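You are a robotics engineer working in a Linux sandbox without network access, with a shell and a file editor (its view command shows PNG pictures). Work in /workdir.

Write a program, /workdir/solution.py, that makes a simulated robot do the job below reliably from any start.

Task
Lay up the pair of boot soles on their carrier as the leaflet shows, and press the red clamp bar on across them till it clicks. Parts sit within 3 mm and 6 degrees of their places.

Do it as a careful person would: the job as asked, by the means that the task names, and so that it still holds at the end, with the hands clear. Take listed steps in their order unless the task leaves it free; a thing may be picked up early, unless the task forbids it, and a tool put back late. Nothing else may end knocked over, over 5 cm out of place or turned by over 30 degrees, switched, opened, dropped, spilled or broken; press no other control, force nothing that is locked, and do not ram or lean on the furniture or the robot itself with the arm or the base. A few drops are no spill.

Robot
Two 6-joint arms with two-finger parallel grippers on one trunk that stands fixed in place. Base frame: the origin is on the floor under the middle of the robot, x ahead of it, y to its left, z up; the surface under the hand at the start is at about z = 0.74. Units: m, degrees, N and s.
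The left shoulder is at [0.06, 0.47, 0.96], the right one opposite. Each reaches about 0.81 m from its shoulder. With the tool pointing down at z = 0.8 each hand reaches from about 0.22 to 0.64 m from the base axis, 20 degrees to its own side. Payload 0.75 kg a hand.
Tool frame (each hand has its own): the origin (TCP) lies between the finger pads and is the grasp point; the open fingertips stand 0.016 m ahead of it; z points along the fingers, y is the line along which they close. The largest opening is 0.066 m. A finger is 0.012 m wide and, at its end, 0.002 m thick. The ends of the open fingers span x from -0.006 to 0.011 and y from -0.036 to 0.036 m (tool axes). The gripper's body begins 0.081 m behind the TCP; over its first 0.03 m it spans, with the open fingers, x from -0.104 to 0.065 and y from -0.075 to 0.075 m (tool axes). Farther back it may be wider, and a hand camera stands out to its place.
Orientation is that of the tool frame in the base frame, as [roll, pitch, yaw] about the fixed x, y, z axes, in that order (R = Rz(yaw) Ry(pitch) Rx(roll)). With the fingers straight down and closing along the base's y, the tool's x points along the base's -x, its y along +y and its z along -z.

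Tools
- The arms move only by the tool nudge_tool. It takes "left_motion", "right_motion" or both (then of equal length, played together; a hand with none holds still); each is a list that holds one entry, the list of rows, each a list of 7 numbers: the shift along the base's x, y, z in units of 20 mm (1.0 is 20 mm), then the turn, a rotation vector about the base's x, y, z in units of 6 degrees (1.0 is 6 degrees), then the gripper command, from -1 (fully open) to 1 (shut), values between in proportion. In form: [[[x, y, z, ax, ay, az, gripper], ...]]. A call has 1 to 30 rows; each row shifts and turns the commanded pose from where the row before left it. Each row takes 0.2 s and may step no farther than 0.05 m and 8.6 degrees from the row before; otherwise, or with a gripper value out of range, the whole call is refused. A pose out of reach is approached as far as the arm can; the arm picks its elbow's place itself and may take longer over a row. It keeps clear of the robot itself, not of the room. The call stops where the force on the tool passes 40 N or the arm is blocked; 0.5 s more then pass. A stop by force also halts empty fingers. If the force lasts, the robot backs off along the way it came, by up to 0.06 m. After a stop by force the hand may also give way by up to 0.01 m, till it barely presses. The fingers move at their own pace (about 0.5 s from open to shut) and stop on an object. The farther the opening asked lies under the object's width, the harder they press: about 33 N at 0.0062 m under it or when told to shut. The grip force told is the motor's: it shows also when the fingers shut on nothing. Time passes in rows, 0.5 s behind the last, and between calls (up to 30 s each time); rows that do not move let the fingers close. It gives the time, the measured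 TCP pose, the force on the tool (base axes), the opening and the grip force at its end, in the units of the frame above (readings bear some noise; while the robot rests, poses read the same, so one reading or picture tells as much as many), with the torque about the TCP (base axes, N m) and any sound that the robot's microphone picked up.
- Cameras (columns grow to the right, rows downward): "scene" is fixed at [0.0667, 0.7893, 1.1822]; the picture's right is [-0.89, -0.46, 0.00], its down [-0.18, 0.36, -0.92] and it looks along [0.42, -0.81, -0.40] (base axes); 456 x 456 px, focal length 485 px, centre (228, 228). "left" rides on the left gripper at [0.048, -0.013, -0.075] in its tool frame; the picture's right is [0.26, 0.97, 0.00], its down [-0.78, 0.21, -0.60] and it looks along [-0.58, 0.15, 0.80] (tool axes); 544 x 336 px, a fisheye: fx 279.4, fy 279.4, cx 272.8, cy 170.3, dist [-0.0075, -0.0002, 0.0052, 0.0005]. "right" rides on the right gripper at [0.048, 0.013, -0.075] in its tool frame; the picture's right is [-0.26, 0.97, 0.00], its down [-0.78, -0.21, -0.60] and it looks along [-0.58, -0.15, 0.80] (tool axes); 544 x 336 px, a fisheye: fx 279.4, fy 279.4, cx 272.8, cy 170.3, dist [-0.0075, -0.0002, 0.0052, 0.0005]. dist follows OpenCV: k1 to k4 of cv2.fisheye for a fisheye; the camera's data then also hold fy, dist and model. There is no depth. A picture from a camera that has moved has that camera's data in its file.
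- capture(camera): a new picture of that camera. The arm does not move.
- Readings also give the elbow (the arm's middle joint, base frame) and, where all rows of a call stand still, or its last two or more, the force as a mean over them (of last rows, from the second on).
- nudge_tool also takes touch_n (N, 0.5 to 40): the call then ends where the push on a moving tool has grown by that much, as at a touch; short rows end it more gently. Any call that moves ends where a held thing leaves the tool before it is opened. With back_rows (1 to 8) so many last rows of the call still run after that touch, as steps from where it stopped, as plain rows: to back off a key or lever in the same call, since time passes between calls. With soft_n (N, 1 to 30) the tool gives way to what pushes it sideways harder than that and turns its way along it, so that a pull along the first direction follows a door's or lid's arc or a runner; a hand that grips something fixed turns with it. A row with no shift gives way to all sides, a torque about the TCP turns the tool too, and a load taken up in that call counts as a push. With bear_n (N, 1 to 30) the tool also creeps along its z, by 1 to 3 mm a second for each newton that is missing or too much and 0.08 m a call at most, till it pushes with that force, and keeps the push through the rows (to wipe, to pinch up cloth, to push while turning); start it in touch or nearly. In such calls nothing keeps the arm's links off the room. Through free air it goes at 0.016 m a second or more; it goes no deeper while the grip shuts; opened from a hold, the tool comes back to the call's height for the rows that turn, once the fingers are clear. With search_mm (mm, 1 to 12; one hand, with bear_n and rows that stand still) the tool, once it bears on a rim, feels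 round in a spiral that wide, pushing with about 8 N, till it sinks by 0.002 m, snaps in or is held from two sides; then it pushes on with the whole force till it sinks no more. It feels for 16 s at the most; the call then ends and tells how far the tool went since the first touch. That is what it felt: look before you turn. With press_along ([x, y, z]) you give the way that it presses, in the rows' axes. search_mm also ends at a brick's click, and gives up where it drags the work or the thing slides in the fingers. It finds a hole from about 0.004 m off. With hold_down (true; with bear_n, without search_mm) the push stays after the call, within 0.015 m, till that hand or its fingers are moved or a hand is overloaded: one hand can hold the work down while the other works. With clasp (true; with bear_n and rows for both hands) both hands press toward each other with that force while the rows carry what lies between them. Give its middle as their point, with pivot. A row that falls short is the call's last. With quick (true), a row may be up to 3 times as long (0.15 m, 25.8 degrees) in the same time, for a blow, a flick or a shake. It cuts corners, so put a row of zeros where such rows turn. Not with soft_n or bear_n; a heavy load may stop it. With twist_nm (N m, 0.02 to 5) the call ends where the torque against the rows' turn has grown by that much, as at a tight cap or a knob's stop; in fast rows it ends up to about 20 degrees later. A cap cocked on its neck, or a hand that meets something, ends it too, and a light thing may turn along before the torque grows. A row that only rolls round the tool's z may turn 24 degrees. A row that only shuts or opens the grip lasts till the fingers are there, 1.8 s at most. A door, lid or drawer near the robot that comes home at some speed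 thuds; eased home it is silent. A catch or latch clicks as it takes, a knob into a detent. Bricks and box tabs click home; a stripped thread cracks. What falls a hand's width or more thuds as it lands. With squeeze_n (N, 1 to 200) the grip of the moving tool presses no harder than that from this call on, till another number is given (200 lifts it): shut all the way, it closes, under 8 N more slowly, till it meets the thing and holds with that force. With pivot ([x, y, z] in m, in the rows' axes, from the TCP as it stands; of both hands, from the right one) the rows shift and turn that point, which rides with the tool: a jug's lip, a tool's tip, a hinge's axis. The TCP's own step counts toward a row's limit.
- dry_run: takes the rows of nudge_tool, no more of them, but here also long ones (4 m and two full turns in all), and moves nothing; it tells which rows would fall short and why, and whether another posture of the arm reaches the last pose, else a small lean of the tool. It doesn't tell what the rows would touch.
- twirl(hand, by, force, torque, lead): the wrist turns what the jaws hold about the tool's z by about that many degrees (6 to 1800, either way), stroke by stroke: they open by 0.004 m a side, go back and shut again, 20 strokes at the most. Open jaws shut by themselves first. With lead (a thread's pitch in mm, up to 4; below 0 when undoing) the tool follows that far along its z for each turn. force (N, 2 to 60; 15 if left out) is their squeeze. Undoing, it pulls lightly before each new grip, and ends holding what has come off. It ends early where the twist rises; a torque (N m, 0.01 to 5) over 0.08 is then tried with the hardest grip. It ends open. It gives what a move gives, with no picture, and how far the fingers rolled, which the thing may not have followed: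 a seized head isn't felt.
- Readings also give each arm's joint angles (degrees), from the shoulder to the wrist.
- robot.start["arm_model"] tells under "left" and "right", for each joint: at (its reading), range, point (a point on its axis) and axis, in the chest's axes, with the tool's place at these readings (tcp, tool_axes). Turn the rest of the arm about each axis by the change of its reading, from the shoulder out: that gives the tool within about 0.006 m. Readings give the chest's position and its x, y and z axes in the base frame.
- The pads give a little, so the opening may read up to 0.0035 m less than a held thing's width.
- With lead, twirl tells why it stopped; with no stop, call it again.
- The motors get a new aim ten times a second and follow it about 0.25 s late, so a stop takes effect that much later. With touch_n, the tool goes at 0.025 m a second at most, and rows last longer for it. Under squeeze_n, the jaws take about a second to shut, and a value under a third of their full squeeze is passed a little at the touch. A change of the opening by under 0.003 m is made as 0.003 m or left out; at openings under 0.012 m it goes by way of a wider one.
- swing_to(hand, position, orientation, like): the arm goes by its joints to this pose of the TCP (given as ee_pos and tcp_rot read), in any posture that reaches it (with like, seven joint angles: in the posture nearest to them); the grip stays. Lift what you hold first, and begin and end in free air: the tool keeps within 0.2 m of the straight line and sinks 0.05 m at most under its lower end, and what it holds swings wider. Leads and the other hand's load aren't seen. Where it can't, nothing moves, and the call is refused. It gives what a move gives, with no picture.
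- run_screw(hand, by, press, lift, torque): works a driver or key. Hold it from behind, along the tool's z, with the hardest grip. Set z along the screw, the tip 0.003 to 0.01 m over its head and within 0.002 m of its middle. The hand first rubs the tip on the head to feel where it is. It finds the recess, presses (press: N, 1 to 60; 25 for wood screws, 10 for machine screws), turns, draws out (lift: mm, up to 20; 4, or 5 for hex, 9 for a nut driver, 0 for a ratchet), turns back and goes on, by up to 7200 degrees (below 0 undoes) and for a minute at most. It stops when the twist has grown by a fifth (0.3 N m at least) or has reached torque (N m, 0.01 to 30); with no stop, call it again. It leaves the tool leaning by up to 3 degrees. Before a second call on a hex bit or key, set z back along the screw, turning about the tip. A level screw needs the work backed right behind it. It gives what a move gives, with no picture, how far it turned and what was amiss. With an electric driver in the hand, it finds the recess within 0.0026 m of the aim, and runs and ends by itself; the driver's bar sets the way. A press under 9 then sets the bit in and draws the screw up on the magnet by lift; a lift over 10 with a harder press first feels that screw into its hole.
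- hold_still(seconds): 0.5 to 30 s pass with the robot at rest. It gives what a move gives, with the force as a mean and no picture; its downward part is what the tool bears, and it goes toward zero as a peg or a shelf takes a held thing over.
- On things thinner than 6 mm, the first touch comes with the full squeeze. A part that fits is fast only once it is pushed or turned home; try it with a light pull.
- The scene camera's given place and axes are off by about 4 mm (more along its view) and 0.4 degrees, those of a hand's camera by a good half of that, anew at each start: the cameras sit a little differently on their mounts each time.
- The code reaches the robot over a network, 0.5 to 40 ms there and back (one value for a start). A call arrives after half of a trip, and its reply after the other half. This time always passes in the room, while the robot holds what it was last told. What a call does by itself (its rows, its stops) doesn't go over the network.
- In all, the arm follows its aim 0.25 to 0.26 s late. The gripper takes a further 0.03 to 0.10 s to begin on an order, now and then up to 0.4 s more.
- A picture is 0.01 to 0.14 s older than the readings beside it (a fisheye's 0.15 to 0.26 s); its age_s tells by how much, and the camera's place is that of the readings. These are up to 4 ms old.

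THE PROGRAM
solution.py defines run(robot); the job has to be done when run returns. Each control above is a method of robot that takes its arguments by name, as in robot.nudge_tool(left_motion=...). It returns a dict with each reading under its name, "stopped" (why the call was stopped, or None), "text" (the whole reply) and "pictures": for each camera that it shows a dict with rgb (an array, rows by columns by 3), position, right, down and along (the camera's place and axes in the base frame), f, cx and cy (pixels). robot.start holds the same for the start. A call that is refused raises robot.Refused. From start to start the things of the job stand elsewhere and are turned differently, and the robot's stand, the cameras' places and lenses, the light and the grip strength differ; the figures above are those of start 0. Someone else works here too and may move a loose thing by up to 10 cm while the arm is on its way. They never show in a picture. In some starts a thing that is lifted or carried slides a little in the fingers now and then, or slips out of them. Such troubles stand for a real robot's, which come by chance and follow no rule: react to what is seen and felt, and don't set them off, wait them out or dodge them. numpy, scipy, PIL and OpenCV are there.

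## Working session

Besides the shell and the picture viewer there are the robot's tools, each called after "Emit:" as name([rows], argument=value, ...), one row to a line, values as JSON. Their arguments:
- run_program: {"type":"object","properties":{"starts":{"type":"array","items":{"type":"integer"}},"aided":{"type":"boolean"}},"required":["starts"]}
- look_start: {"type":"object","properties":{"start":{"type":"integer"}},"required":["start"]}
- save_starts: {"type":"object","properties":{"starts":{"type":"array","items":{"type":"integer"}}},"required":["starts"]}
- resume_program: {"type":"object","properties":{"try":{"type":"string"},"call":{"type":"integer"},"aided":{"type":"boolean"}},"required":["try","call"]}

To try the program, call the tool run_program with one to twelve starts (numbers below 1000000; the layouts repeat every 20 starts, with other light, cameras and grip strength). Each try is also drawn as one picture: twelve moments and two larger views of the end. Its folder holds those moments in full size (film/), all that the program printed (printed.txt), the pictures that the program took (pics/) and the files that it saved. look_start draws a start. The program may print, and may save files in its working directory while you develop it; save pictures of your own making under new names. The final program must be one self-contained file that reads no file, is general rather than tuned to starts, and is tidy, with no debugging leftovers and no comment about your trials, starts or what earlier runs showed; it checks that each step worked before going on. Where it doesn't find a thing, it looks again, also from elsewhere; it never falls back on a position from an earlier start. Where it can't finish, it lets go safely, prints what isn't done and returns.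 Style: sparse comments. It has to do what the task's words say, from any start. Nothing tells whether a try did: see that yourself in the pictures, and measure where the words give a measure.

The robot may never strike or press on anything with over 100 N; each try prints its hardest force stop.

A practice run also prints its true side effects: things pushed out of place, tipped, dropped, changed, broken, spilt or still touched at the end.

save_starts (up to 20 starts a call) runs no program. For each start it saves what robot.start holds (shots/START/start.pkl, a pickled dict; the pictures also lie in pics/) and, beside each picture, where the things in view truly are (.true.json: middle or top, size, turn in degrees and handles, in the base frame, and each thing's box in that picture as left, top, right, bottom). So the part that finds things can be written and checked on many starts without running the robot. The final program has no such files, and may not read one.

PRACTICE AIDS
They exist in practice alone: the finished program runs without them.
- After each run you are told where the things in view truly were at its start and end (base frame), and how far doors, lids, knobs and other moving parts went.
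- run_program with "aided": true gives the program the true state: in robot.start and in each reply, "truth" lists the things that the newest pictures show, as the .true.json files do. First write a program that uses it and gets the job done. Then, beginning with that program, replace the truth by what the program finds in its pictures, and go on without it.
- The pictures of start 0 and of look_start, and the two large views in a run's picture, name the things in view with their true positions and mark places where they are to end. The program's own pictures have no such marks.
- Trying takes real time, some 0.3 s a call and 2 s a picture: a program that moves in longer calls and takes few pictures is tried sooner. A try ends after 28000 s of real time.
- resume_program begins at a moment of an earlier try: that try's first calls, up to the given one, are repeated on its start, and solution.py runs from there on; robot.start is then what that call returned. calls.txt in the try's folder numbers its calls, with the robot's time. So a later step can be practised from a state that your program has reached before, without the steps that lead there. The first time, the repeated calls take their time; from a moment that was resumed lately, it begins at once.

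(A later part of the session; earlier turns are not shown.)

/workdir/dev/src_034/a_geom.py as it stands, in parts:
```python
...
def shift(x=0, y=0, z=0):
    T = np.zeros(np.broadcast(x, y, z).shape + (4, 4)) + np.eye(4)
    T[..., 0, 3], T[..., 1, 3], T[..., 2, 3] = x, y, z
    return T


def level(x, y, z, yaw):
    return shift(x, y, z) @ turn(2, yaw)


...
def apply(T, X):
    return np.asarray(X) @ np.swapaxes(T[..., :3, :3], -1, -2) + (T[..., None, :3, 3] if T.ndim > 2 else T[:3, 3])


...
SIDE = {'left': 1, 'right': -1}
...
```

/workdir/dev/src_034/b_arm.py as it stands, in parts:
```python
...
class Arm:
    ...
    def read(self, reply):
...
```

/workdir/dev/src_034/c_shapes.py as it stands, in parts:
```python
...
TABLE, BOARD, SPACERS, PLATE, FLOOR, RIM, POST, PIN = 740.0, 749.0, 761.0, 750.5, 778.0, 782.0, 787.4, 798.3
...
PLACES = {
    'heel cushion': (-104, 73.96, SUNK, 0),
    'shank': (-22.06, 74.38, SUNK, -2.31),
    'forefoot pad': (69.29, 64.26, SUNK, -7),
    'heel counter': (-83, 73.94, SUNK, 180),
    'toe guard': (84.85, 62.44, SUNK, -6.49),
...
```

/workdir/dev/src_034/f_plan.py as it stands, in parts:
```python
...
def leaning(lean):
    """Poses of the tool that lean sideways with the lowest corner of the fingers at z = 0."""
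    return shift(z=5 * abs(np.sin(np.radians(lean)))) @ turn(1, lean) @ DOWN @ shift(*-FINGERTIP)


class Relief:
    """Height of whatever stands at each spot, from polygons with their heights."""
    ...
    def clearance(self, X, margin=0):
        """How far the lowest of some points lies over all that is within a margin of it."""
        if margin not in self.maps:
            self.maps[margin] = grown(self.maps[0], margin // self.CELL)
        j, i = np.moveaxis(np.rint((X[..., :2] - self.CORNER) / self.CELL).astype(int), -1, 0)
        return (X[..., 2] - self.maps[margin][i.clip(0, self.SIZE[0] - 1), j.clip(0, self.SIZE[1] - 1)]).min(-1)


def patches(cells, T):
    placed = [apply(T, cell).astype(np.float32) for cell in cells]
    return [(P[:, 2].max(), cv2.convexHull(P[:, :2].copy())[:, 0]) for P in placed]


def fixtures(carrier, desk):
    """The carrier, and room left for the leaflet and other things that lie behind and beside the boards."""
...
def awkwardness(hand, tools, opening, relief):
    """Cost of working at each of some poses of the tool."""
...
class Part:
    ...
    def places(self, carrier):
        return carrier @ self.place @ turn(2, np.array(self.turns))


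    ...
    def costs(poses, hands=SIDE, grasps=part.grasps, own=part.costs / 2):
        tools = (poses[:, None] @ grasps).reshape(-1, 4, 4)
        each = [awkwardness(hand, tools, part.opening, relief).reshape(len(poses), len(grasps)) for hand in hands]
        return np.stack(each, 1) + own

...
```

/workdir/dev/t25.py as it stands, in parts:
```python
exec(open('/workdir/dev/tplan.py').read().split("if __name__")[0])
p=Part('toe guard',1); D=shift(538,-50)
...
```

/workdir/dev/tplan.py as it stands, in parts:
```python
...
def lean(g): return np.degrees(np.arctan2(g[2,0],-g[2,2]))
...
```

```bash
cd /workdir && cat src/g_job.py
```

```text
# ---------------------------------------------------------------- looking and moving


def gaze(hand, target, distance, spin):
    """Joint angles that point the hand's camera at a target from above."""
    away, eye = target - shoulder(hand), mount(hand)[:3, 3]
    for lean in range(0, 50, 10):
        R = (turn(2, np.degrees(np.arctan2(away[1], away[0]))) @ turn(1, -lean) @ turn(2, spin * SIDE[hand]) @ DOWN)[:3, :3]
        q, short = ik(hand, pose(R, target - R @ (eye + distance * unit(FINGERTIP - eye))), 25)
        if short < 15:
            break
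    return q


def around(point, length, width):
    return point[0] - length, point[0] + length, point[1] - width, point[1] + width


def eased(height):
    return height * (1 - np.cos(np.linspace(0, np.pi, int(height / 11) + 3)[1:-1])) / 2 if height > 1 else np.zeros(0)


def parked(hand):
    return ik(hand, shift(360, 420 * SIDE[hand], 1000) @ DOWN)[0]


# span and spread of the search for a part in the fingers: as it was taken, and after it has slid
HOLD_SPREADS = {
    'round': (([4, 0, 2, 0, 0, 8], [2.5, 0.7, 1, 1.2, 0.8, 4]), ([12, 0, 12, 0, 0, 4], [8, 1, 8, 1.5, 1.2, 3])),
    'long': (([4, 0, 2, 0, 0, 8], [2.5, 0.7, 1, 1.2, 1.5, 4]), ([12, 0, 12, 0, 12, 4], [8, 1, 8, 1.5, 7.5, 3])),
    'heel counter': (([0, 0, 2, 0, 0, 10], [1.2, 0.7, 1, 1.2, 1.5, 6]), ([0, 0, 12, 0, 12, 12], [2, 0.8, 8, 1.2, 8, 10])),
    'toe guard': (([0, 0, 4, 0, 4, 10], [1.5, 0.8, 2, 1.2, 2.5, 6]), ([0, 0, 12, 0, 12, 12], [2, 0.8, 8, 1.2, 8, 10])),
}


class Hold:
    """A part in a hand. The grasp is the tool's pose in the part's frame."""

    def __init__(self, part, arm, grasp):
        self.part, self.hand, self.origin = part, arm.hand, part.pose
        self.grasp = self.anchor = grasp
        self.share, self.aim = 0, np.zeros(4)
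        across, pinch = unit(grasp[:3, 1] * [1, 1, 0]), apply(grasp, [1.5, 0, 13])
        self.shape = part.shape.squashed(across, arm.opening + 1.2) if part.kind == 'forefoot pad' else part.shape
        self.hub = inv(grasp) @ level(*part.shape.hub(pinch), heading(grasp @ turn(2, 90)) - 90)


class Bench:
    """Both arms, and what is known of the carrier and the parts."""

    def __init__(self, robot):
        self.robot = robot
        self.arms = {hand: Arm(robot, hand) for hand in SIDE}
        self.cal = Calibration()
        self.white = {hand: np.ones(3) for hand in SIDE}
        self.parts = [Part(kind, side) for kind in PLACES for side in (1, -1)] + [Part('clamp bar', 0)]
        self.hold = self.busy = None
        self.blocks = []

    def known(self, but=None):
        for part in self.parts:
            if part.seated:
                part.pose = self.cal.carrier() @ part.place
        return [part for part in self.parts if part.pose is not None and part is not but]

    def relief(self, but=None, daring=0):
        ground = BOARD if but is None or self.hold else min(apply(but.pose, but.shape.points)[:, 2].min(), BOARD)
        parts = [patch for part in self.known(but) for patch in patches(part.shape.cells, part.pose)]
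        return Relief(fixtures(self.cal.carrier(), shift(z=-daring) @ self.cal.desk()) + self.blocks + parts, ground)

    def holds(self, hand):
        return self.hold if self.hold and self.hold.hand == hand else None

    def tool(self, hand):
        return self.cal.tool(hand, self.arms[hand].q)

    def run_through(self, hand, poses, free=True, onward=False):
        path = np.unwrap(np.vstack([self.arms[hand].q, ik(hand, np.array(poses), 6)[0]]), period=360, axis=0)[1:]
        path[:, 5] = path[:, 5].clip(-172, 172)
        self.arms[hand].follow([self.cal.reading(hand, q) for q in path], free, onward)

    def line(self, hand, *corners, free=False):
        """Straight from pose to pose, in short rows."""
        poses = [self.tool(hand) @ shift(*FINGERTIP)]
        for corner in corners:
            start = poses[-1]
            d = gap_between(corner @ shift(*FINGERTIP), start)
            for s in np.linspace(0, 1, int(norm(d[:3]) / 9 + norm(d[3:]) / 3) + 3)[1:]:
                s = s * (2 - s)
                poses.append(pose(twist(d * s)[:3, :3] @ start[:3, :3], start[:3, 3] + d[:3] * s))
        self.run_through(hand, np.array(poses[1:]) @ shift(*-FINGERTIP), free)

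    def steadied(self, T, s):
        """A path of the tool, changed so that the held part stays upright and, as far as the arm reaches, well over the table."""
        hold = self.hold
        up = T[:, :3, :3] @ hold.grasp[2, :3]
        T = T @ shift(z=-HAND)
        upright = unit(up[0] + np.outer(s, up[-1] - up[0]))
        T[:, :3, :3] = Rotation.from_rotvec(np.cross(up, upright)).as_matrix() @ T[:, :3, :3]
        T = T @ shift(z=HAND)
        x = apply(T, apply(inv(hold.grasp), [hold.shape.centre]))[:, 0, 0]
        ends = np.minimum(x[0] + 250 * s, x[-1] + 250 * (1 - s))
        wanted = np.linspace(0, 1, 12)[:, None] * (np.minimum(ends, self.cal.desk()[0, 3] - 80) - x).clip(0)
        q = ik(hold.hand, shift(wanted) @ T)[0]
        able = (q[..., 1] < 66) & (q[..., 2] > KINK + 15) & (q[..., 4] > 15) & (q[..., 4] < 118)
        limit = np.where(able.all(0), np.inf, (wanted * able.cumprod(0)).max(0))
        return shift(np.minimum(wanted[-1], (limit + 300 * abs(s - s[:, None])).min(1))) @ T

    def travel(self, hand, goal, room=14):
        """Straight up, across no higher than need be, and straight down to the goal's joint angles."""
        arm, hold = self.arms[hand], self.holds(hand)
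        start = ik(hand, self.tool(hand))[0]
        start += 360 * np.round((arm.q - start) / 360)
        distance = norm((fk(hand, goal) - fk(hand, start))[:3, 3])
        count = int(max(norm((goal - start)[3:]) / 7.5, abs(goal - start)[:3].max() / 4, distance / 22)) + 6
        s = np.cumsum(np.minimum(np.minimum(np.arange(count), np.arange(count, 0, -1)), 4))
        s = s / s[-1]
        T, points = fk(hand, start + np.outer(s, goal - start)), hand_points(max(arm.opening, 33 * (1 - arm.grip)))
        if hold:
            T, points = self.steadied(T, s), np.vstack([points, apply(inv(hold.grasp), hold.shape.points)])
        rise = np.maximum(room - self.relief(hold and hold.part).clearance(apply(T, points), 10), 0)
        rise = (rise - 4 * np.maximum(abs(np.arange(count) - np.arange(count)[:, None]) - 1, 0)).max(1).clip(0)
        down = np.r_[eased(rise[-1])[::-1], 0] if rise[-1] > 0 else np.zeros(0)
        self.run_through(hand, [*shift(z=eased(rise[0])) @ T[0], *shift(z=rise) @ T, *shift(z=down) @ T[-1]])

    def picture(self, hand):
        view = View(self.robot.capture(camera=hand)['pictures'][hand], self.arms[hand], self.white[hand])
        view.T = self.cal.camera(view)
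        view.hide_fingers(self.cal.tool(hand, view.q))
        return view

    def look(self, hand):
        """A picture, which also updates the pose of the held part and of the carrier."""
        view = self.picture(hand)
        if self.holds(hand):
            self.check_hold(view)
        self.locate(view)
        if self.holds(hand):
            self.hold.part.pose = self.cal.tool(hand, view.q) @ inv(self.hold.grasp)
        return view

    def locate(self, view, least=0.6):
        free, carrier = view.without(self.known()), self.cal.carrier()
        view.carrier, view.located, view.lost = carrier, False, False
        if len(outline(view, CARRIER, carrier, free)[0]) > 70:
            fit = lock([view], CARRIER, 'light', carrier, [8, 8, 0, 0, 0, 2], [10, 10, 4, 2, 2, 3], free=[free], tries=8)
            note('carrier', view, fit, CARRIER, free, gap_between(fit.T @ shift(*CARRIER.centre), carrier @ shift(*CARRIER.centre)))  #dbg
            view.located, view.lost = fit.share > max(least, 0.75 * (fit.count < 120)), fit.share < 0.6
            if view.located:
                self.cal.update(view, fit)

    def check_hold(self, view):
        """Measure how the part lies in the fingers. Its outline tells little of its depth, so that is kept unless it slid."""
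        hold, tool = self.hold, self.cal.tool(view.hand, view.q)
        part, hub, anchor = hold.part, tool @ hold.hub, tool @ inv(hold.anchor)
        followed = isinstance(part.shape, Wall) and hold.share > 0
        shape, plump = hold.shape.sunk(6) if followed else hold.shape, part.kind in ('heel cushion', 'forefoot pad')
        near, wide = HOLD_SPREADS.get(part.kind, HOLD_SPREADS['round' if plump else 'long'])
        if hold.share:
            spread = np.array([0.6, 0.3, 0.3, 0.4, 0.4 if plump else 2.5, 0.6]) / (20 if part.kind == 'toe guard' else 1)
            fit = Fit([view], shape, part.colour, tool @ inv(hold.grasp), spread, anchor, hub)
        else:
            fit = lock([view], shape, part.colour, anchor, *near, hub, tries=6)
        note('held', view, fit, shape, view.free, gap_between(inv(hub) @ fit.T @ inv(anchor) @ hub, np.eye(4)))  #dbg
        if fit.share < (0.55 if followed else 0.85):
            starts = [(anchor, wide)] + [(shift(*-drop * anchor[:3, 2]) @ anchor, near) for drop in (3.5, 7)]
            fits = [lock([view], shape, part.colour, T, *room, hub, tries=4) for T, room in starts]
            slid = max(fits, key=lambda fit: fit.share)
            note('held wide', view, slid, shape, view.free, gap_between(inv(hub) @ slid.T @ inv(anchor) @ hub, np.eye(4)))  #dbg
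            if slid.share > max(fit.share + (0.15 if followed else 0.07), 0.62):
                fit, hold.share = slid, 0
        if fit.share < (0.3 if hold.share else 0.5):
            raise Trouble(f'the {part.name} is not seen in the hand')
        part.pose, hold.grasp = fit.T, inv(fit.T) @ tool
        if not hold.share:
            hold.anchor, hold.share = hold.grasp, fit.share

    def view_of(self, hand, x, y, distance, spin):
        """Look at a spot given from where the carrier stood at first."""
        self.travel(hand, gaze(hand, apply(self.cal.desk(), [x, y, 770]), distance, spin), 40)
        view = self.look(hand)
        if view.lost:
            self.regain_carrier(hand)
        return view

    def another_view(self, hand, target, distance, views):
        """Look at a point from a direction unlike those of earlier views."""
        q = np.array([gaze(hand, target, distance, spin) for spin in range(-180, 180, 20)])
        tools = fk(hand, q)
        sight = unit((tools @ mount(hand))[:, :3, 3] - target)
        cost = np.minimum(strain(hand, tools), 5) + abs(q - self.arms[hand].q).max(1) / 150 + ramp(sight[:, 2], 0.8, 0.5)
        for view in views:
            cost += 3 * ramp(sight @ unit(view.T[:3, 3] - target), 0.8, 1)
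        self.travel(hand, q[cost.argmin()], 25 if len(self.known()) == len(self.parts) else 60)
        return self.look(hand)

    def use(self, hand):
        if self.busy not in (None, hand):
            self.arms[self.busy].set_grip(66)
            self.travel(self.busy, parked(self.busy), 25)
        self.busy = hand

    # ------------------------------------------------------------ finding things

    def find_carrier(self, hand):
        for x, y, spin in ((500, 30, 140), (450, 100, 0), (560, -20, -120), (480, 60, 70)):
            q = gaze(hand, np.array([x, y * SIDE[hand], 770]), 330, spin)
            self.travel(hand, q, 40)
            view = self.picture(hand)
            if not self.cal.mounted[hand]:
                view.T = mount(hand)
                span, spread = [4, 4, 4, 0, 0, 0], [3, 3, 3, 0.01, 0.01, 0.01]
                fit = lock([view], Fingers(view.opening), 'light', np.eye(4), span, spread, free=[view.frame])
                note('fingers', view, fit, Fingers(view.opening), view.frame, fit.T[:3, 3])  #dbg
                if fit.share < 0.5:
                    continue
                self.cal.mounts[hand], self.cal.mounted[hand] = inv(fit.T) @ mount(hand), True
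                view.T = self.cal.camera(view)
                view.hide_fingers(self.cal.tool(hand, view.q))
            for _, T in search([view], [view.free], CARRIER, 'light', 0, (300, 750, -250, 250), np.arange(-21, 22, 3)):
                fit = lock([view], CARRIER, 'light', T, [4, 4, 0, 6, 6, 0], [20, 20, 20, 5, 5, 5], tries=6)
                note('found carrier', view, fit, CARRIER, view.free, fit.T[:3, 3])  #dbg
                if fit.share > 0.6:
                    if not any(self.cal.x):
                        self.cal.begin(fit.T)
                    self.cal.update(view, fit)
                    self.white[hand] = cast(sample(view.rgb, view.project(CARRIER.inside, view.carrier)))
                    return
        raise Trouble('the carrier is not to be seen')

    def regain_carrier(self, hand):
        """Look for the carrier where it was, and else all about."""
        start, views = self.cal.carrier(), []
        area, yaws = around(start[:2, 3], 280, 260), heading(start) + np.arange(-15, 16, 3)
        self.cal.loosen(15)
        for _ in range(3):
            view = self.another_view(hand, apply(start, CARRIER.centre), 300, views)
            views.append(view)
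            if view.located:
                return
            self.cal.doubt(hand)
            for _, T in search([view], [view.free], CARRIER, 'light', 0, area, yaws, 6):
                self.cal.loosen(5, T)
                self.locate(view, 0.72)
                if view.located:
                    return
            self.cal.loosen(0, start)
        raise Trouble('the carrier is not to be seen')

    def refine(self, part, views, T, span, rise=4):
        """Fit a part near a pose. One view tells little of a flat part's tilt, so that is kept unless another fits better."""
        sunk = part.depth == 6 and self.from_place(part, T) < 6
        shape = part.shape.sunk(FLOOR - T[2, 3]) if sunk else part.shape
        free = [view.without(self.known(part)) for view in views]
        wall = isinstance(shape, Wall)

        def fitted(T, span, rocking):
            spread = [10, 10, rise, *[10 if rocking else 0.7] * 2, 10]
            fit = lock(views, shape, part.colour, T, [span, span, 0, rocking, rocking, 4], spread, free=free)
            like = np.concatenate([covered(view, shape, part.colour, fit.T, mask) for view, mask in zip(views, free)])
            fit.worth = fit.share * min(like.sum() / (len(like) + 1) * 2, 1) * min(fit.count / 30, 1)
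            return fit

        fit = fitted(T, span, 0)
        if fit.worth < 0.85 and wall or fit.worth < 0.72 and len(views) > 1:
            other, margin = fitted(T, span, min(2 * span, 8)), 0.06 if wall else 0.12
            if tilt(other.T) < 3.5:
                other, margin = fitted(levelled(other.T, shape.centre), 2, 0), 0
            fit = other if other.worth > fit.worth + margin else fit
        note(part.name, views[-1], fit, shape, free[-1], np.r_[gap_between(fit.T @ shift(*part.shape.centre), T @ shift(*part.shape.centre)), fit.worth, tilt(fit.T)])  #dbg
        return fit

    def gone(self, part, view):
        """Whether a picture shows that a loose part is no longer where it lay."""
        like = covered(view, part.shape, part.colour, part.pose, view.without(self.known(part)))
        return not part.seated and len(like) > 1000 and like.mean() < 0.3

    def mostly_shown(self, part, views):
        areas = [[len(covered(view, part.shape, part.colour, part.pose, mask))
                  for mask in (view.without(self.known(part)), view.free)] for view in views]
        shown, whole = np.sum(areas, 0)
        return shown > 0.5 * whole

    def from_place(self, part, T):
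        return norm(apply(T, part.shape.centre) - apply(self.cal.carrier() @ part.place, part.shape.centre))

    def judge(self, part, views):
        """Measure whether a part sits in its place."""
        carrier = self.cal.carrier()
        for view in views:
            view.T, view.carrier = carrier @ inv(view.carrier) @ view.T, carrier
        places, middle = part.places(carrier), shift(*part.shape.centre)
        place = places[abs(wrap(heading(places) - heading(part.pose))).argmin()]
        fit = self.refine(part, views, place, 2)
        miss = gap_between(fit.T @ middle, place @ middle)
        note('inspect', None, None, None, None, np.r_[miss, fit.worth])  #dbg
        # what has gone into its pocket stays there unless it is knocked well out of it
        slack = 2.7 * (part.seated and part.depth == 6)
        errors = np.array([norm(miss[:2]), miss[2], tilt(fit.T), abs(miss[5]) * (len(part.turns) < 3)])
        limits = np.array([2.3, {'clamp bar': 6, 'insole': 5, 'toe guard': 2.6}.get(part.kind, 1.9), 3.5, 4.5])
        part.seated = bool(fit.worth > 0.5 and (errors < limits + slack).all())
        return fit

    def spot(self, part, views, area, heights):
        """The best fit of a part anywhere in an area of the table."""
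        free = [view.without(self.known(part)) for view in views]
        yaws = [0] if len(part.turns) > 2 else np.arange(0, 360 / len(part.turns), 10)
        found = [hit for z in heights for hit in search(views, free, part.shape, part.colour, z, area, yaws)]
        found.sort(key=lambda hit: -hit[0])
        fits = [self.refine(part, views, T, 4) for score, T in found[:3] if score > max(0.2, 0.75 * found[0][0])]
        return max(fits, key=lambda fit: fit.worth, default=None)

    def survey(self, hand):
        """Learn the arm's errors from views of the carrier; give views of the board on its side."""
        side = SIDE[hand]
        self.use(hand)
        self.find_carrier(hand)
        for x, y, distance, spin in ((-40, 60, 230, 0), (30, 50, 220, -80), (40, 60, 200, 110)):
            self.view_of(hand, x, y * side, distance, spin)
        return [self.view_of(hand, x, y * side, 325, spin) for x, y, spin in ((-70, 260, -100), (0, 330, 0), (60, 280, 100))]

    def take_stock(self, views):
        side, (x, y) = SIDE[views[0].hand], self.cal.desk()[:2, 3]
        area = (x - 205, x + 205, *sorted([y + 140 * side, y + 510 * side]))
        for view in views:
            view.T = self.cal.camera(view)
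        for part in self.parts:
            if part.pose is None and (part.side == side or part.kind in ('insole', 'clamp bar')):
                fit = self.spot(part, views, area, [SPACERS if part.kind == 'insole' else BOARD])
                if fit and fit.worth > 0.65:
                    part.pose = fit.T

    def find(self, part):
        """Look for a part about where it was last seen, then all over the table."""
        middle = apply(self.cal.desk(), [0, 0, BOARD])
        spots = [middle + [0, y * (part.side or -1) * (-1 if part.kind == 'insole' else 1), 0] for y in (290, 0, -290)]
        if part.pose is not None:
            spots.insert(0, np.r_[apply(part.pose, part.shape.centre)[:2], BOARD])
        part.pose, part.seated = None, False
        for spot in spots:
            hand, views = 'left' if spot[1] > 0 else 'right', []
            self.use(hand)
            self.arms[hand].set_grip(66)
            for _ in range(3):
                views.append(self.another_view(hand, spot, 310, views))
            fit = self.spot(part, views, around(spot, 230, 220), (TABLE, BOARD, SPACERS, FLOOR, FLOOR + 10))
            if fit and fit.worth > 0.2:
                spot, views = apply(fit.T, part.shape.centre), []
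                for _ in range(2):
                    views.append(self.another_view(hand, spot, 220, views))
                fit, middle = self.refine(part, views, fit.T, 6), shift(*part.shape.centre)
                if part.stout:
                    other = self.refine(part, views, fit.T @ middle @ turn(0, 90) @ inv(middle), 4)
                    fit = other if other.worth > fit.worth + 0.15 else fit
                if fit.worth < 0.7:
                    views.append(self.another_view(hand, spot, 220, views))
                    T = tumble(views, [view.without(self.known(part)) for view in views], part.shape, part.colour, fit.T)
                    fit = max((self.refine(part, views, T, 2) for T in (fit.T, T)), key=lambda fit: fit.worth)
                if fit.worth > 0.5:
                    part.pose = fit.T
                    if self.from_place(part, fit.T) < 6:
                        self.judge(part, views)
                    return
        raise Trouble(f'the {part.name} is not to be seen')
```

```bash
cd /workdir && cat dev/n.sh dev/calls.py dev/t19.py dev/tplan.py; ls runs | tail -30
```

```text
#!/bin/bash
# n.sh run from to width : condensed notes
grep -v ' carrier sh\| held sh\| held wide\| shut \| put \| at  ' /workdir/runs/$1/notes.txt | awk -v a=${2:-37} -v b=${3:-9999} '$1+0>=a && $1+0<=b' | sed 's/ t[0-9]* / /; s/  */ /g; s/\[ /[/' | cut -c1-${4:-110}
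import pickle,sys,numpy as np
np.set_printoptions(precision=1,suppress=True,linewidth=200)
L=pickle.load(open(f'/workdir/runs/{sys.argv[1]}/log.pkl','rb')); keys=sys.argv[4:]
for i in range(int(sys.argv[2]),min(int(sys.argv[3])+1,len(L))):
    n,kw,r=L[i]
    if not isinstance(r,dict): print(i,n,r); continue
    if n=='capture': print(i,'pic',[(t['name'][-7:],(np.array(t['centre'])*1000).round().astype(int).tolist(),t.get('yaw'),t.get('tilt')) for t in r.get('truth',[]) if any(k in t['name'] for k in keys)]); continue
    h=kw.get('hand') or ('left' if 'left_motion' in kw else 'right')
    print(i,h[0],len(kw.get(h+'_motion',[[]])[0]),np.array(r[h+'_ee_pos'])*1000,'F',np.array(r[h+'_force']),'gap %.1f'%(r[h+'_finger_gap']*1000),r.get('stopped') or '',r.get('heard') or '')
"""carrier's true track"""
import sys,glob,pickle,numpy as np
for a in sys.argv[1:]:
  for d in sorted(glob.glob('/workdir/runs/'+a)):
    L=pickle.load(open(d+'/log.pkl','rb')); out=[]; C0=last=None
    plans=[(int(l.split()[0]),''.join(w[:2] for w in l.split()[3:-3])) for l in open(d+'/notes.txt') if ' plan ' in l]
    for i,(n,kw,r) in enumerate(L):
        if not isinstance(r,dict): continue
        for t in r.get('truth') or []:
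            if t['name']!='sole carrier': continue
            p=np.r_[np.array(t['centre'][:2])*1000,t['yaw']]
            if C0 is None: C0=last=p
            if np.linalg.norm(p-last)>3.5:
                tgt=[n for c,n in plans if c<=i]; out.append('%d %s(%.0f %.0f %.0f)'%(i,tgt[-1] if tgt else '',*(p-C0))); last=p
    print(d[14:],C0[:2].astype(int),' '.join(out))
exec(open('/workdir/dev/lib.py').read())
def truth_layout(s):
    tr={}
    for f in glob.glob(f'/workdir/shots/{s}/**/*.true.json',recursive=True):
        d=json.load(open(f)); d=d if isinstance(d,list) else d.get('things',d)
        for t in d: tr[(t['name'],tuple(t['centre']))]=t
    c=[t for t in tr.values() if t['name']=='sole carrier'][0]; C=shift(c['centre'][0]*1000,c['centre'][1]*1000,0); out={}
    for t in tr.values():
        n=KIND.get(t['name'],t['name'])
        if n not in SHAPES: continue
        p=np.array(t['centre'])*1000; side='left ' if p[1]>C[1,3] else 'right '
        yaw=t['yaw']+90+(180 if n=='heel counter' else 0)+(-90 if n=='clamp bar' else 0)
        T=level(*p,yaw)@shift(*-SHAPES[n].centre); T[2,3]=SPACERS if 'insole' in n else BOARD
        out[n if 'insole' in n or 'bar' in n else side+n]=T
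    return C,out
def lean(g): return np.degrees(np.arctan2(g[2,0],-g[2,2]))
if __name__=='__main__':
  parts=[Part(k,s) for k in PLACES for s in (1,-1)]+[Part('clamp bar',0)]
  print([len(p.grasps) for p in parts],len(hand_points(20)))
  for a in sys.argv[1:]:
    s,pull=map(int,(a+':0').split(':')[:2]); D,tr=truth_layout(s); C=shift(-pull)@D; o=[]; t=time.time()
    for p in parts: p.pose=tr.get(p.name)
    BL=[x for p in parts[10:12] if p.pose is not None for x in spacers(p)]
    for p in parts:
        if p.pose is None: o.append('?'); p.pose=C@p.place; continue
        R=Relief(fixtures(C,D)+BL+[x for q in parts if q is not p and q.pose is not None for x in patches(q.shape.cells,q.pose)],BOARD); w=''
        for k in range(4):
            c,h,g,goal,final=plan(p,C,D,R)
            if k==0: w='%.1f'%c
            if not np.isfinite(c): break
            w+='%s%.0f'%(h[0],lean(g)); p.pose=goal
            if final: break
        o.append(w); p.pose=C@p.place
    print(s,C[:2,3].astype(int),' '.join(o),'%.0fs'%(time.time()-t),flush=True)
031_start217
031_start237
032_start122
032_start139
032_start159
032_start84
033_start241
033_start243
033_start244
033_start246
033_start247
033_start248
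033_start254
033_start255
033_start256
033_start257
033_start258
033_start259
034_start247
034_start260
034_start261
034_start262
034_start263
034_start264
034_start265
034_start266
034_start269
034_start270
034_start273
034_start277
```

```bash
cd /workdir && python3 dev/t19.py '034*' '033*'; dev/n.sh 034_start266 590 680 150; python3 dev/calls.py 034_start266 615 640 carrier
```

```text
034_start247 [438   0] 195 lefopa(7 -2 -1)
034_start260 [488   0] 
034_start261 [538 -50] 41 (-23 -5 -1)
034_start262 [488   0] 
034_start263 [488 100] 131 rihecu(3 -3 1) 303 rifopa(2 -7 0) 304 rifopa(-8 -16 1)
034_start264 [488 -50] 
034_start265 [488  50] 
034_start266 [538  50] 10 (62 -11 0) 45 (10 -4 -1) 302 lefopa(12 -1 -1) 631 riin(47 -7 -4) 632 riin(44 -5 -4)
034_start269 [488   0] 
034_start270 [488  50] 
034_start273 [538   0] 41 (-26 -6 0)
034_start277 [588 -50] 41 (-54 -5 -1) 542 riin(-24 5 0)
033_start241 [538 -50] 41 (-25 -5 0)
033_start243 [488 100] 
033_start244 [488 -50] 
033_start246 [538  50] 42 (-28 5 1) 243 lefopa(-22 4 -1)
033_start247 [438   0] 
033_start248 [538   0] 42 (-39 -7 -1) 452 riin(-28 2 -1) 547 clba(-24 -3 0)
033_start254 [ 488 -100] 94 lehecu(6 -2 -1)
033_start255 [488 100] 
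033_start256 [438 -50] 
033_start257 [588 -50] 41 (-54 -4 0) 463 riin(-32 2 -1)
033_start258 [538  50] 43 (-31 6 1)
033_start259 [488 -50] 
591 right insole sh0.93 n141 [2.95 -0.47 0.13 0.73 -0.05 -0.34 0.93 1.03]
599 dry [2.64 -1.06 1.16 -0.24]
601 poke [2.16 -0.31 -0.26 2.34 3.89 4.74 0.7 ]
605 plan right insole left 5.3 35
608 right insole sh0.94 n134 [1.29 -1.73 -3.65 -0.2 -0.03 0.07 0.94 0.27]
617 dry [0.15 -0.24 0.3 -0.05]
619 poke [-0.48 0.24 -0.15 0.72 -0.98 -0.26 1.6 ]
626 right insole sh0.87 n76 [0.32 -0.75 0.38 -0.14 0.07 -0.38 0.87 0.16]
626 inspect [0.32 -0.75 0.38 -0.14 0.07 -0.38 0.87]
626 reach left 1.0364447614001755 165 20
630 post [31.12 -3.94] 17.4
644 left heel counter sh0.90 n163 [-0.57 -0.09 -0.52 0. -0.14 0.32 0.9 0.14]
644 inspect [-0.57 -0.09 -0.52 0. -0.14 0.32 0.9 ]
652 right heel counter sh0.88 n138 [0.15 -0.02 -0.26 0.1 0.09 0.64 0.88 0.13]
652 inspect [0.15 -0.02 -0.26 0.1 0.09 0.64 0.88]
652 plan clamp bar left inf -55
658 clamp bar sh0.94 n583 [-1.67 -0.85 6.29 0.46 0.27 2.26 0.94 0.53]
658 clamp bar sh0.76 n586 [-7.56 -0.53 6.34 0.61 0.27 2.23 0.76 0.67]
658 clamp bar sh0.94 n583 [0.81 -0.86 -2.68 0.47 0.28 2.26 0.94 0.55]
662 clamp bar sh0.97 n347 [0.05 0.05 0.83 0.2 0.04 -0.02 0.97 0.73]
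662 clamp bar sh0.61 n337 [3.34 1.81 1.68 0.72 0.1 -0.01 0.61 91.39]
662 TROUBLE there is no way to take the clamp bar
664 plan clamp bar left inf -55
670 clamp bar sh0.93 n612 [-0.08 -0.02 7.3 0.05 0.21 2.28 0.93 0.21]
670 clamp bar sh0.93 n612 [-0.09 -0.01 -1.68 0.06 0.2 2.29 0.93 0.21]
670 clamp bar sh0.80 n612 [-10.89 0.18 7.5 0.08 0.16 2.29 0.8 0.18]
674 clamp bar sh0.93 n401 [-0.17 -0.28 -0.11 0.19 -0.14 -0.05 0.93 0.25]
674 clamp bar sh0.61 n381 [-1.84 -5.27 18.17 0.94 -0.13 -0.05 0.61 91.18]
674 TROUBLE there is no way to take the clamp bar
676 plan clamp bar left inf -55
615 l 7 [501.7 -30.  844. ] F [-2.6  3.4 -1.2] gap 56.6  
616 pic [('carrier', [550, 49, 769], -91.0, 0)]
617 l 12 [502.  -30.5 800.6] F [ 1.3 -2.1  0. ] gap 56.6  
618 l 8 [501.9 -30.2 796.2] F [-1.3 -0.9  1.6] gap 56.6  
619 pic [('carrier', [550, 49, 769], -91.0, 0)]
620 l 1 [501.8 -30.  796.4] F [-1.3  2.3 -0.7] gap 56.6  
621 l 2 [501.8 -30.2 796.4] F [ 3.1 -3.7 -0.6] gap 65.9  
622 l 11 [501.8 -30.6 842. ] F [ 0.   0.2 -0.5] gap 65.9  
623 l 2 [501.8 -30.7 842.2] F [ 0.6  0.4 -0.1] gap 65.9  
624 pic [('carrier', [550, 49, 769], -91.0, 0)]
625 l 22 [535.5  35.6 868. ] F [-0.7  0.1 -0.6] gap 65.9  
626 pic [('carrier', [550, 49, 769], -91.0, 0)]
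627 l 19 [539.9  46.8 827.6] F [ 4.3 -3.6  0.1] gap 35.9  
628 pic [('carrier', [550, 49, 769], -91.0, 0)]
629 l 9 [539.6  46.9 795.4] F [-4.1  4.2 -0.2] gap 35.9  
630 l 2 [540.   47.  795.6] F [ 1.  -1.5  1.7] gap 17.4  
631 l 10 [577.8  40.1 817.8] F [ -6.    6.4 -14.4] gap 17.4  
632 l 1 [574.1  42.2 809.1] F [ -4.8   4.5 -18.5] gap 17.4  
633 l 2 [577.5  39.7 818.1] F [-3.8  3.7 -1.2] gap 35.5  
634 l 12 [578.4  37.3 881.9] F [ 1.6 -0.6  0.1] gap 35.5  
635 l 2 [578.2  37.5 879.6] F [-1.7  1.2  0.8] gap 65.9  
636 l 20 [591.8 127.5 972.9] F [ 1.6 -1.9  1.3] gap 65.9  
637 pic [('carrier', [580, 45, 769], -94.0, 0)]
638 l 15 [560.  161.7 919.5] F [0.8 0.1 0. ] gap 65.9  
639 pic [('carrier', [580, 45, 769], -94.0, 0)]
640 l 30 [552.6  91.2 906.5] F [ 2.4 -1.4  1.8] gap 65.9  
```

```bash
cd /workdir && cat dev/lib.py | head -30; cat > dev/t30.py <<'E'
exec(open('/workdir/dev/tplan.py').read().split("if __name__")[0])
parts=[Part(k,s) for k in PLACES for s in (1,-1)]+[Part('clamp bar',0)]
bar=parts[-1]
for y in (0,50,100):
  for x in range(550,620,10):
    C=shift(x,y,0)
    for p in parts: p.pose=C@p.place
    R=Relief(fixtures(C,C)+[z for q in parts[:-1] for z in patches(q.shape.cells,q.pose)],BOARD)
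    lands=shift(z=1.5)@bar.places(C); tools=(lands[:,None]@bar.grasps).reshape(-1,4,4)
    o=[]
    for h in SIDE:
        c=awkwardness(h,tools,bar.opening,R).reshape(2,-1)+bar.costs[list(SIDE).index(h)]/2
        k=c.min(0).argmin(); o.append('%s %.1f lean %.0f x %.0f'%(h[0],c.min(),lean(bar.grasps[k]),bar.grasps[k][0,3]))
    R=Relief(fixtures(C,C)+[z for q in parts for z in patches(q.shape.cells,q.pose)],BOARD)
    top=-R.clearance(apply(C,[[0,10,0]])); spots=[(0,yy,top) for yy in (-11,11)]
    k, yaw, ln = (a.ravel() for a in np.meshgrid(range(2), range(0,360,15), np.arange(-40, 41, 5)))
    t=C@shift(z=2)@level(*np.array(spots)[k].T, yaw) @ leaning(ln)
    print(x,y,o,'press',[round(float((awkwardness(h,t,0,R)+(ln/20)**2).min()),1) for h in SIDE])
E
python3 dev/t30.py; grep -n "PLATE\b" src/c_shapes.py | head -5; grep -n "bar" runs/034_start266/notes.txt | head -5
```

```text
import glob, pickle, json, sys, time
for f in sorted(glob.glob('/workdir/src/[a-y]_*.py')): exec(compile(open(f).read(),f,'exec'))
exec(open('/workdir/dev/mont.py').read())
np.set_printoptions(precision=2,suppress=True,linewidth=190)
TRACE=[]
class FakeRobot:
    def __init__(s,r): s.start=r
def oldviews(run):
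    out=[]
    for l in pickle.load(open(f'/workdir/runs/{run}/log.pkl','rb')):
        if l[0]!='cap': continue
        if l[1]=='scene': out.append(None); continue
        v=View(l[2],Arm(FakeRobot(l[3]),l[1])); v.truth=l[4]; v.tag=l[5] if len(l)>5 else ''; out.append(v)
    return out
def canvas(v,fx=1.5,shade=True):
    im=v.rgb[...,::-1].copy()
    if shade: im[v.free==0]=im[v.free==0]*.7+[0,0,50]
    return cv2.resize(im.clip(0,255).astype(np.uint8),None,fx=fx,fy=fx,interpolation=cv2.INTER_CUBIC)
def dots(im,v,shape,T,col=(0,0,255),free=None):
    fx=im.shape[1]/544
    for u in (outline(v,shape,T,v.free if free is None else free)[1]+.5)*fx-.5: cv2.circle(im,(int(u[0]*16),int(u[1]*16)),9,col,-1,cv2.LINE_AA,4)
    return im
KIND={'nylon shank':'shank'}
def survey(s):
    """replay calibration on the survey data; returns views, cal, truth poses in my frame"""
    V=oldviews(f'012_start{s}'); cal=Calibration(); first=True; seen={}
    for i,v in enumerate(V):
        h=v.hand; k=i%7
        if k==0:
            v.T=mount(h); f=lock([v],Fingers(v.opening),'dark',np.eye(4),[4,4,4,0,0,0],[3,3,3,.01,.01,.01],free=[v.frame]); cal.mounts[h]=inv(f.T)@mount(h)
550 0 ['l 1.2 lean 40 x 49', 'r 1.2 lean 40 x 49'] press [2.0, 2.0]
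560 0 ['l 1.6 lean 45 x 49', 'r 1.6 lean 45 x 49'] press [2.3, 2.3]
570 0 ['l 2.1 lean 45 x 49', 'r 2.1 lean 45 x 49'] press [2.5, 2.5]
580 0 ['l 2.6 lean 45 x 69', 'r 2.6 lean 45 x 69'] press [3.1, 3.1]
590 0 ['l 3.7 lean 45 x 69', 'r 3.7 lean 45 x 69'] press [3.3, 3.3]
600 0 ['l inf lean -55 x -67', 'r inf lean -55 x -67'] press [3.9, 3.9]
610 0 ['l inf lean -55 x -67', 'r inf lean -55 x -67'] press [4.4, 4.4]
550 50 ['l 0.6 lean 30 x 28', 'r 2.5 lean 45 x 69'] press [1.0, 3.7]
560 50 ['l 0.7 lean 35 x 28', 'r 3.4 lean 45 x 69'] press [1.1, 4.2]
570 50 ['l 1.0 lean 40 x 29', 'r inf lean -55 x -67'] press [1.4, 4.6]
580 50 ['l 1.3 lean 40 x 49', 'r inf lean -55 x -67'] press [1.6, 5.4]
590 50 ['l 1.8 lean 45 x 49', 'r inf lean -55 x -67'] press [1.9, inf]
600 50 ['l 2.5 lean 45 x 69', 'r inf lean -55 x -67'] press [2.3, inf]
610 50 ['l 3.5 lean 45 x 69', 'r inf lean -55 x -67'] press [2.5, inf]
550 100 ['l 0.3 lean 20 x 6', 'r inf lean -55 x -67'] press [0.3, inf]
560 100 ['l 0.4 lean 25 x 7', 'r inf lean -55 x -67'] press [0.6, inf]
570 100 ['l 0.5 lean 25 x 27', 'r inf lean -55 x -67'] press [0.6, inf]
580 100 ['l 0.6 lean 30 x 28', 'r inf lean -55 x -67'] press [0.8, inf]
590 100 ['l 0.9 lean 35 x 28', 'r inf lean -55 x -67'] press [1.0, inf]
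600 100 ['l 1.3 lean 35 x 48', 'r inf lean -55 x -67'] press [1.2, inf]
610 100 ['l 1.8 lean 40 x 49', 'r inf lean -55 x -67'] press [1.6, inf]
5:TABLE, BOARD, SPACERS, PLATE, FLOOR, RIM, POST, PIN = 740.0, 749.0, 761.0, 750.5, 778.0, 782.0, 787.4, 798.3
36:38 t112 clamp bar sh0.95 n290 [ 3.09 -3.13 -2.97  0.14  0.49  2.45  0.95  0.51]
37:38 t112 clamp bar sh0.77 n295 [ 4.47 -3.69 -2.84  0.14  0.3   2.53  0.77  0.33]
539:652 t1393 plan  clamp bar left inf -55
540:658 t1414 clamp bar sh0.94 n583 [-1.67 -0.85  6.29  0.46  0.27  2.26  0.94  0.53]
541:658 t1414 clamp bar sh0.76 n586 [-7.56 -0.53  6.34  0.61  0.27  2.23  0.76  0.67]
```

```bash
cd /workdir && cat src/c_shapes.py
```

```text
# ---------------------------------------------------------------- shapes, each in its own frame with its underside at z = 0

TABLE, BOARD, SPACERS, PLATE, FLOOR, RIM, POST, PIN = 740.0, 749.0, 761.0, 750.5, 778.0, 782.0, 787.4, 798.3
SUNK = FLOOR - 6
SOLE = [(-149.8, 74.5), (-148.2, 61.8), (-142.6, 50.4), (-133.4, 41.4), (-120.9, 35.3), (-104.8, 32.1), (-83.3, 31.9),
        (-54.0, 34.5), (-30.7, 38.2), (-15.5, 38.6), (-1.6, 33.2), (16.4, 23.0), (35.7, 14.6), (55.1, 10.1), (76.4, 8.7),
        (96.7, 10.4), (113.7, 14.9), (127.6, 22.2), (138.3, 32.1), (145.6, 43.8), (148.8, 56.4), (147.6, 69.4),
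        (142.2, 82.4), (133.1, 94.1), (120.3, 104.1), (103.6, 112.1), (83.6, 117.8), (62.8, 120.7), (41.4, 119.7),
        (9.8, 114.9), (-18.0, 112.5), (-46.8, 113.2), (-80.6, 115.9), (-103.0, 116.0), (-119.5, 113.1), (-132.5, 107.1),
        (-142.0, 98.4), (-147.8, 87.4)]
HEEL_GROOVE = [(0, 33.67), (15.38, 33.81), (30.63, 31.9), (44.79, 26.1), (55.02, 14.85), (58.43, 0)]
TOE_GROOVE = [(0, 45.57), (15.28, 42.15), (29.88, 36.53), (42.66, 27.57), (51.91, 15.02), (55.82, 0)]
# x, y, z and yaw of each place in the left sole, in the carrier's frame; the right sole mirrors them
PLACES = {
    'heel cushion': (-104, 73.96, SUNK, 0),
    'shank': (-22.06, 74.38, SUNK, -2.31),
    'forefoot pad': (69.29, 64.26, SUNK, -7),
    'heel counter': (-83, 73.94, SUNK, 180),
    'toe guard': (84.85, 62.44, SUNK, -6.49),
    'insole': (0, 70, RIM, 0),
}


def place(kind, side):
    if kind == 'clamp bar':
        return level(0, 0, POST, 90)
    x, y, z, yaw = PLACES[kind]
    return level(x, y * side, z, yaw * side)


def spline(points, count, closed=False, cut=0):
    P = np.vstack([points, points[:1]]) if closed else np.array(points, float)
    s = np.r_[0, np.cumsum(norm(np.diff(P, axis=0)))]
    P = CubicSpline(s, P, bc_type='periodic' if closed else 'not-a-knot')(np.linspace(0, s[-1], 600))
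    s = np.r_[0, np.cumsum(norm(np.diff(P, axis=0)))]
    at = np.linspace(cut, s[-1] - cut, count, endpoint=not closed)
    return np.stack([np.interp(at, s, c) for c in P.T], 1)


def horseshoe(half, count, cut=0):
    return spline(np.vstack([np.multiply(half, [1, -1]), half[-2::-1]]), count, cut=cut)


def circle(radius, count):
    a = np.linspace(0, 2 * np.pi, count, endpoint=False)
    return radius * np.c_[np.cos(a), np.sin(a)]


def trapezoid(length, rear, front, radius, count):
    V = np.array([(-length, -rear), (length, -front), (length, front), (-length, rear)]) / 2
    P = []
    for before, corner, after in zip(np.roll(V, 1, 0), V, np.roll(V, -1, 0)):
        u, v = unit(before - corner), unit(after - corner)
        half = np.arccos(u @ v) / 2
        a = np.arctan2(u[0], -u[1]) + np.linspace(0, np.pi - 2 * half, 12)
        P += list(corner + unit(u + v) * radius / np.sin(half) + radius * np.c_[np.cos(a), np.sin(a)])
    P = np.array(P + P[:1])
    s = np.r_[0, np.cumsum(norm(np.diff(P, axis=0)))]
    return np.stack([np.interp(np.linspace(0, s[-1], count, endpoint=False), s, c) for c in P.T], 1)


def tangents(P, closed=True):
    return unit(np.roll(P, -1, 0) - np.roll(P, 1, 0) if closed else np.gradient(P, axis=0, edge_order=2))


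def normals(P, closed=True):
    return tangents(P, closed)[:, ::-1] * [1, -1]


def lifted(P, z):
    return np.c_[P, np.broadcast_to(z, len(P))]


class Shape:
    """A plate, flat or bent: rings around its border, the way out of it there, and convex cells that fill it."""
    grain = 1

    def __init__(self, rings, out, cells, inside, outside):
        self.rings, self.out, self.cells, self.inside, self.outside = rings, out, cells, inside, outside
        self.along = tangents(rings.mean(1))
        self.points = np.vstack([rings[::2, 0], rings[::2, -1]])
        self.centre = (self.points.min(0) + self.points.max(0)) / 2
        self.foot = self.points[self.points[:, 2] < 0.01]

    def edges(self, eye):
        """Edge points, the way along and out of each, and its tone: 1 if lighter inside, -1 if darker, 0 if told by colour."""
        side = unit(np.cross(self.along, self.rings.mean(1) - eye))
        side *= np.sign((side * self.out).sum(1))[:, None]
        outermost = np.einsum('nij,nj->ni', self.rings, side).argmax(1)
        return self.rings[np.arange(len(side)), outermost], self.along, side, np.zeros(len(side))

    def hub(self, pinch):
        """The point about which it can turn in fingers that hold it at a spot."""
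        return pinch

    def squashed(self, axis, width):
        S = pose(np.eye(3) + (width / np.ptp(self.points @ axis) - 1) * np.outer(axis, axis), (0, 0, 0))
        cells = [apply(S, cell) for cell in self.cells]
        return Shape(apply(S, self.rings), self.out, cells, apply(S, self.inside), apply(S, self.outside))

    def sunk(self, depth):
        """What shows of it in a pocket."""
        shape = copy.copy(self)
        shape.rings = np.maximum(self.rings, [-np.inf, -np.inf, depth])
        shape.cells = [np.maximum(cell, [-np.inf, -np.inf, depth]) for cell in self.cells]
        return shape


class Bar(Shape):
    def edges(self, eye):
        """The rim of its hole counts too, as its ends are often out of sight."""
        hole = circle(5.5, 24)
        rim = lifted(hole, 14), lifted(tangents(hole), 0), lifted(-normals(hole), 0), np.ones(len(hole))
        return [np.concatenate(pair) for pair in zip(super().edges(eye), rim)]


def slab(outline, height, bevel, slices=1, kind=Shape):
    n = normals(outline)
    profile = (bevel, 0), (0, bevel), (0, height - bevel), (bevel, height)
    rings = np.stack([lifted(outline - n * inset, z) for inset, z in profile], 1)
    cuts = np.linspace(outline[:, 0].min(), outline[:, 0].max(), slices + 1)
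    slack = norm(outline[1] - outline[0])
    cells = [rings[(outline[:, 0] > a - slack) & (outline[:, 0] < b + slack)].reshape(-1, 3) for a, b in zip(cuts, cuts[1:])]
    inside, outside = lifted(np.vstack([outline - n * 2.5, outline - n * 6]), height), lifted(outline + n * 6, height)
    return kind(rings, lifted(n, 0), cells, inside, outside)


class Wall(Shape):
    def __init__(self, groove, offset, thickness, flare, cut, heights, bow, pale):
        u = np.linspace(-1, 1, 49)
        curve = horseshoe(groove, len(u), cut)
        n = normals(curve, False)
        self.base = curve + n * (offset + thickness / 2 + bow[0] * u ** 2 + bow[1] * u ** 4)[:, None]
        self.normal, self.flare = n, flare
        self.height = CubicSpline(np.linspace(-1, 1, 9), np.r_[heights[::-1], heights[1:]])(u)

        def sheet(share, out=0):
            return lifted(self.base + n * (out + flare * self.height * share)[:, None], self.height * share)

        rise = np.linspace(0.1, 0.9, 18)
        faces = [np.vstack([sheet(0, d), [sheet(s, d)[-1] for s in rise],
                            sheet(1, d)[::-1], [sheet(s, d)[0] for s in rise[::-1]]]) for d in (-thickness / 2, thickness / 2)]
        ends, up = lifted(tangents(curve, False), 0), np.tile([0, 0, 1], (len(u), 1))
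        out = np.vstack([-up, [ends[-1]] * len(rise), up, [-ends[0]] * len(rise)])
        corners = np.stack([sheet(s, d) for s in (0, 1) for d in (-thickness / 2, thickness / 2)], 1)
        cells = [corners[k:k + 3].reshape(-1, 3) for k in range(0, len(u) - 1, 2)]
        inside = np.vstack([sheet(s)[1:-1] for s in (0.15, 0.5, 0.85)])
        outside = np.vstack([sheet(0.15, 12), sheet(0.15, -12), sheet(0.85, 12), sheet(0.85, -12), sheet(1) + [0, 0, 10]])
        super().__init__(np.stack(faces, 1), out, cells, inside, outside)
        self.rings = np.maximum(self.rings, [-np.inf, -np.inf, 2 * pale])
        self.grain = 1 if pale else 0.5
        self.pale, self.top, self.shown = pale, out[:, 2] > 0, np.ones(len(out), bool)
        tips, way, across = [0, -1] * 4, tangents(sheet(1), False), lifted(n, 0)
        self.band = (np.vstack([sheet(1, -thickness / 2)[1:-1], sheet(1, thickness / 2)[1:-1], sheet(1)[tips]]),
                     np.vstack([way[1:-1], way[1:-1], across[tips]]),
                     np.vstack([-across[1:-1], across[1:-1], way[tips] * np.tile([[-1], [1]], (4, 1))]))

    def edges(self, eye):
        """From near by, the top shows as a band: lighter than the faces and, on a dark wall, darker than what is behind."""
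        edges = super().edges(eye)
        if norm(eye) > 260:
            return [a[self.shown] for a in edges]
        X, _, out = self.band
        tone = self.pale | ((unit(eye - X) * out).sum(1) > 0.08)
        return [np.concatenate([a[self.shown & ~self.top], b]) for a, b in zip(edges, (*self.band, tone))]

    def hub(self, pinch):
        k = norm(self.base - pinch[:2]).argmin().clip(3, len(self.base) - 4)
        radius = norm(self.base[k + 3] - self.base[k - 3]) / norm(self.normal[k + 3] - self.normal[k - 3])
        return pinch - np.r_[self.normal[k], 0] * min(radius, 120)

    def sunk(self, depth):
        shape = copy.copy(self)
        shape.shown = self.rings[:, 0, 2] > depth + 4
        return shape


def insole(side):
    sole = spline(SOLE, 200, True)
    outline = (sole - normals(sole) * 8.85 - [0, PLACES['insole'][1]]) * [1, side]
    return slab(outline[::side], 5, 0.3, 24)


SHAPES = {
    'heel cushion': slab(circle(18.5, 60), 10, 0.7),
    'shank': slab(trapezoid(89.3, 17.4, 17.4, 5.8, 110), 10, 0.7, 4),
    'forefoot pad': slab(trapezoid(51.4, 41.5, 59.5, 10.2, 96), 10, 0.7),
    'heel counter': Wall(np.add(HEEL_GROOVE, [0.6, 0]), 0.89, 2.2, 0.071, 2.1, [52.9, 50.9, 45, 36.6, 25], (0.1, -0.72), True),
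    'toe guard': Wall(TOE_GROOVE, 1.1, 2.0, 0.047, 0.85, [34.6, 33.5, 30.25, 26, 18.9], (0.45, -0.7), False),
    'left insole': insole(1),
    'right insole': insole(-1),
    'clamp bar': slab(trapezoid(210, 24, 24, 1, 180), 14, 0.5, 10, Bar),
}


class Carrier:
    """The edges of both soles; each is lighter on its inner side."""
    cells, grain = (), 1

    def __init__(self):
        self.sole = spline(SOLE, 200, True)
        self.pockets = {'heel cushion': circle(19.5, 40), 'shank': trapezoid(91.13, 19.23, 19.23, 6.8, 70),
                        'forefoot pad': trapezoid(53.1, 43.1, 61.44, 11.05, 60)}
        curves = [(np.eye(4), lifted(self.sole, RIM), normals(self.sole), False)]
        curves += [(place(kind, 1), lifted(P, 6), -normals(P), False) for kind, P in self.pockets.items()]
        for kind, half in (('heel counter', HEEL_GROOVE), ('toe guard', TOE_GROOVE)):
            P = horseshoe(half, 50, 2)
            curves.append((place(kind, 1), lifted(P, 6), normals(P, False), True))
        both = lambda parts: np.vstack([np.vstack(parts) * [1, side, 1] for side in (1, -1)])
        self.points = both([apply(T, P) for T, P, _, _ in curves])
        self.out = both([lifted(n, 0) @ T[:3, :3].T for T, _, n, _ in curves])
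        self.groove = np.tile(np.concatenate([[groove] * len(P) for _, P, _, groove in curves]), 2)
        self.centre = np.array([0, 0, FLOOR])
        self.inside = both([lifted(self.sole - normals(self.sole) * 14, RIM)])
        self.outside = both([lifted(self.sole + normals(self.sole) * 7, RIM)])

    def edges(self, eye):
        sight = eye - self.points
        seen = ~self.groove | ((sight * self.out).sum(1) < 0.85 * sight[:, 2])
        return self.points[seen], np.cross([0, 0, 1], self.out[seen]), self.out[seen], np.ones(seen.sum())


CARRIER = Carrier()
FINGERTIP = np.array([2.4, 0, 17.3])
# one finger in the tool's frame, y counted from its pad
WEDGE = np.array([(7.2, 0.2, 17.6), (7.8, 2, 17.6), (-2.5, 0.2, 17.6), (-3, 2, 17.6),
                  (19.3, 27.4, -40), (21, 6.5, -47), (-29.8, 7.9, -60), (-24, 28, -60)])
BOSS = np.array([(x, y, z) for y in (6.3, 26.5)
                 for x, z in [*(circle(9, 12) + [20.5, -51]), (22, -74), (-24, -74), (-24, -58)]])


def fingers(cell, opening):
    return [(cell + [0, opening / 2, 0]) * [1, side, 1] for side in (1, -1)]


class Fingers:
    """The straight edges of the open fingers."""
    cells, grain = (), 1
    centre = FINGERTIP

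    def __init__(self, opening):
        lines = [(WEDGE[a], WEDGE[b], np.linspace(lo, hi, n), out) for a, b, lo, hi, n, out in
                 ((1, 4, 0.04, 0.6, 24, (1, 0, 0)), (2, 6, 0.04, 0.75, 24, (0, -1, 0)), (0, 2, 0.25, 0.75, 6, (0, -1, 1)))]
        self.points = np.vstack(fingers(np.vstack([a + (b - a) * t[:, None] for a, b, t, _ in lines]), opening))
        self.along = np.vstack(fingers(np.vstack([[unit(b - a)] * len(t) for a, b, t, _ in lines]), 0))
        self.out = np.vstack(fingers(np.vstack([[out] * len(t) for _, _, t, out in lines]), 0))

    def edges(self, eye):
        return self.points, self.along, self.out, -np.ones(len(self.out))
```

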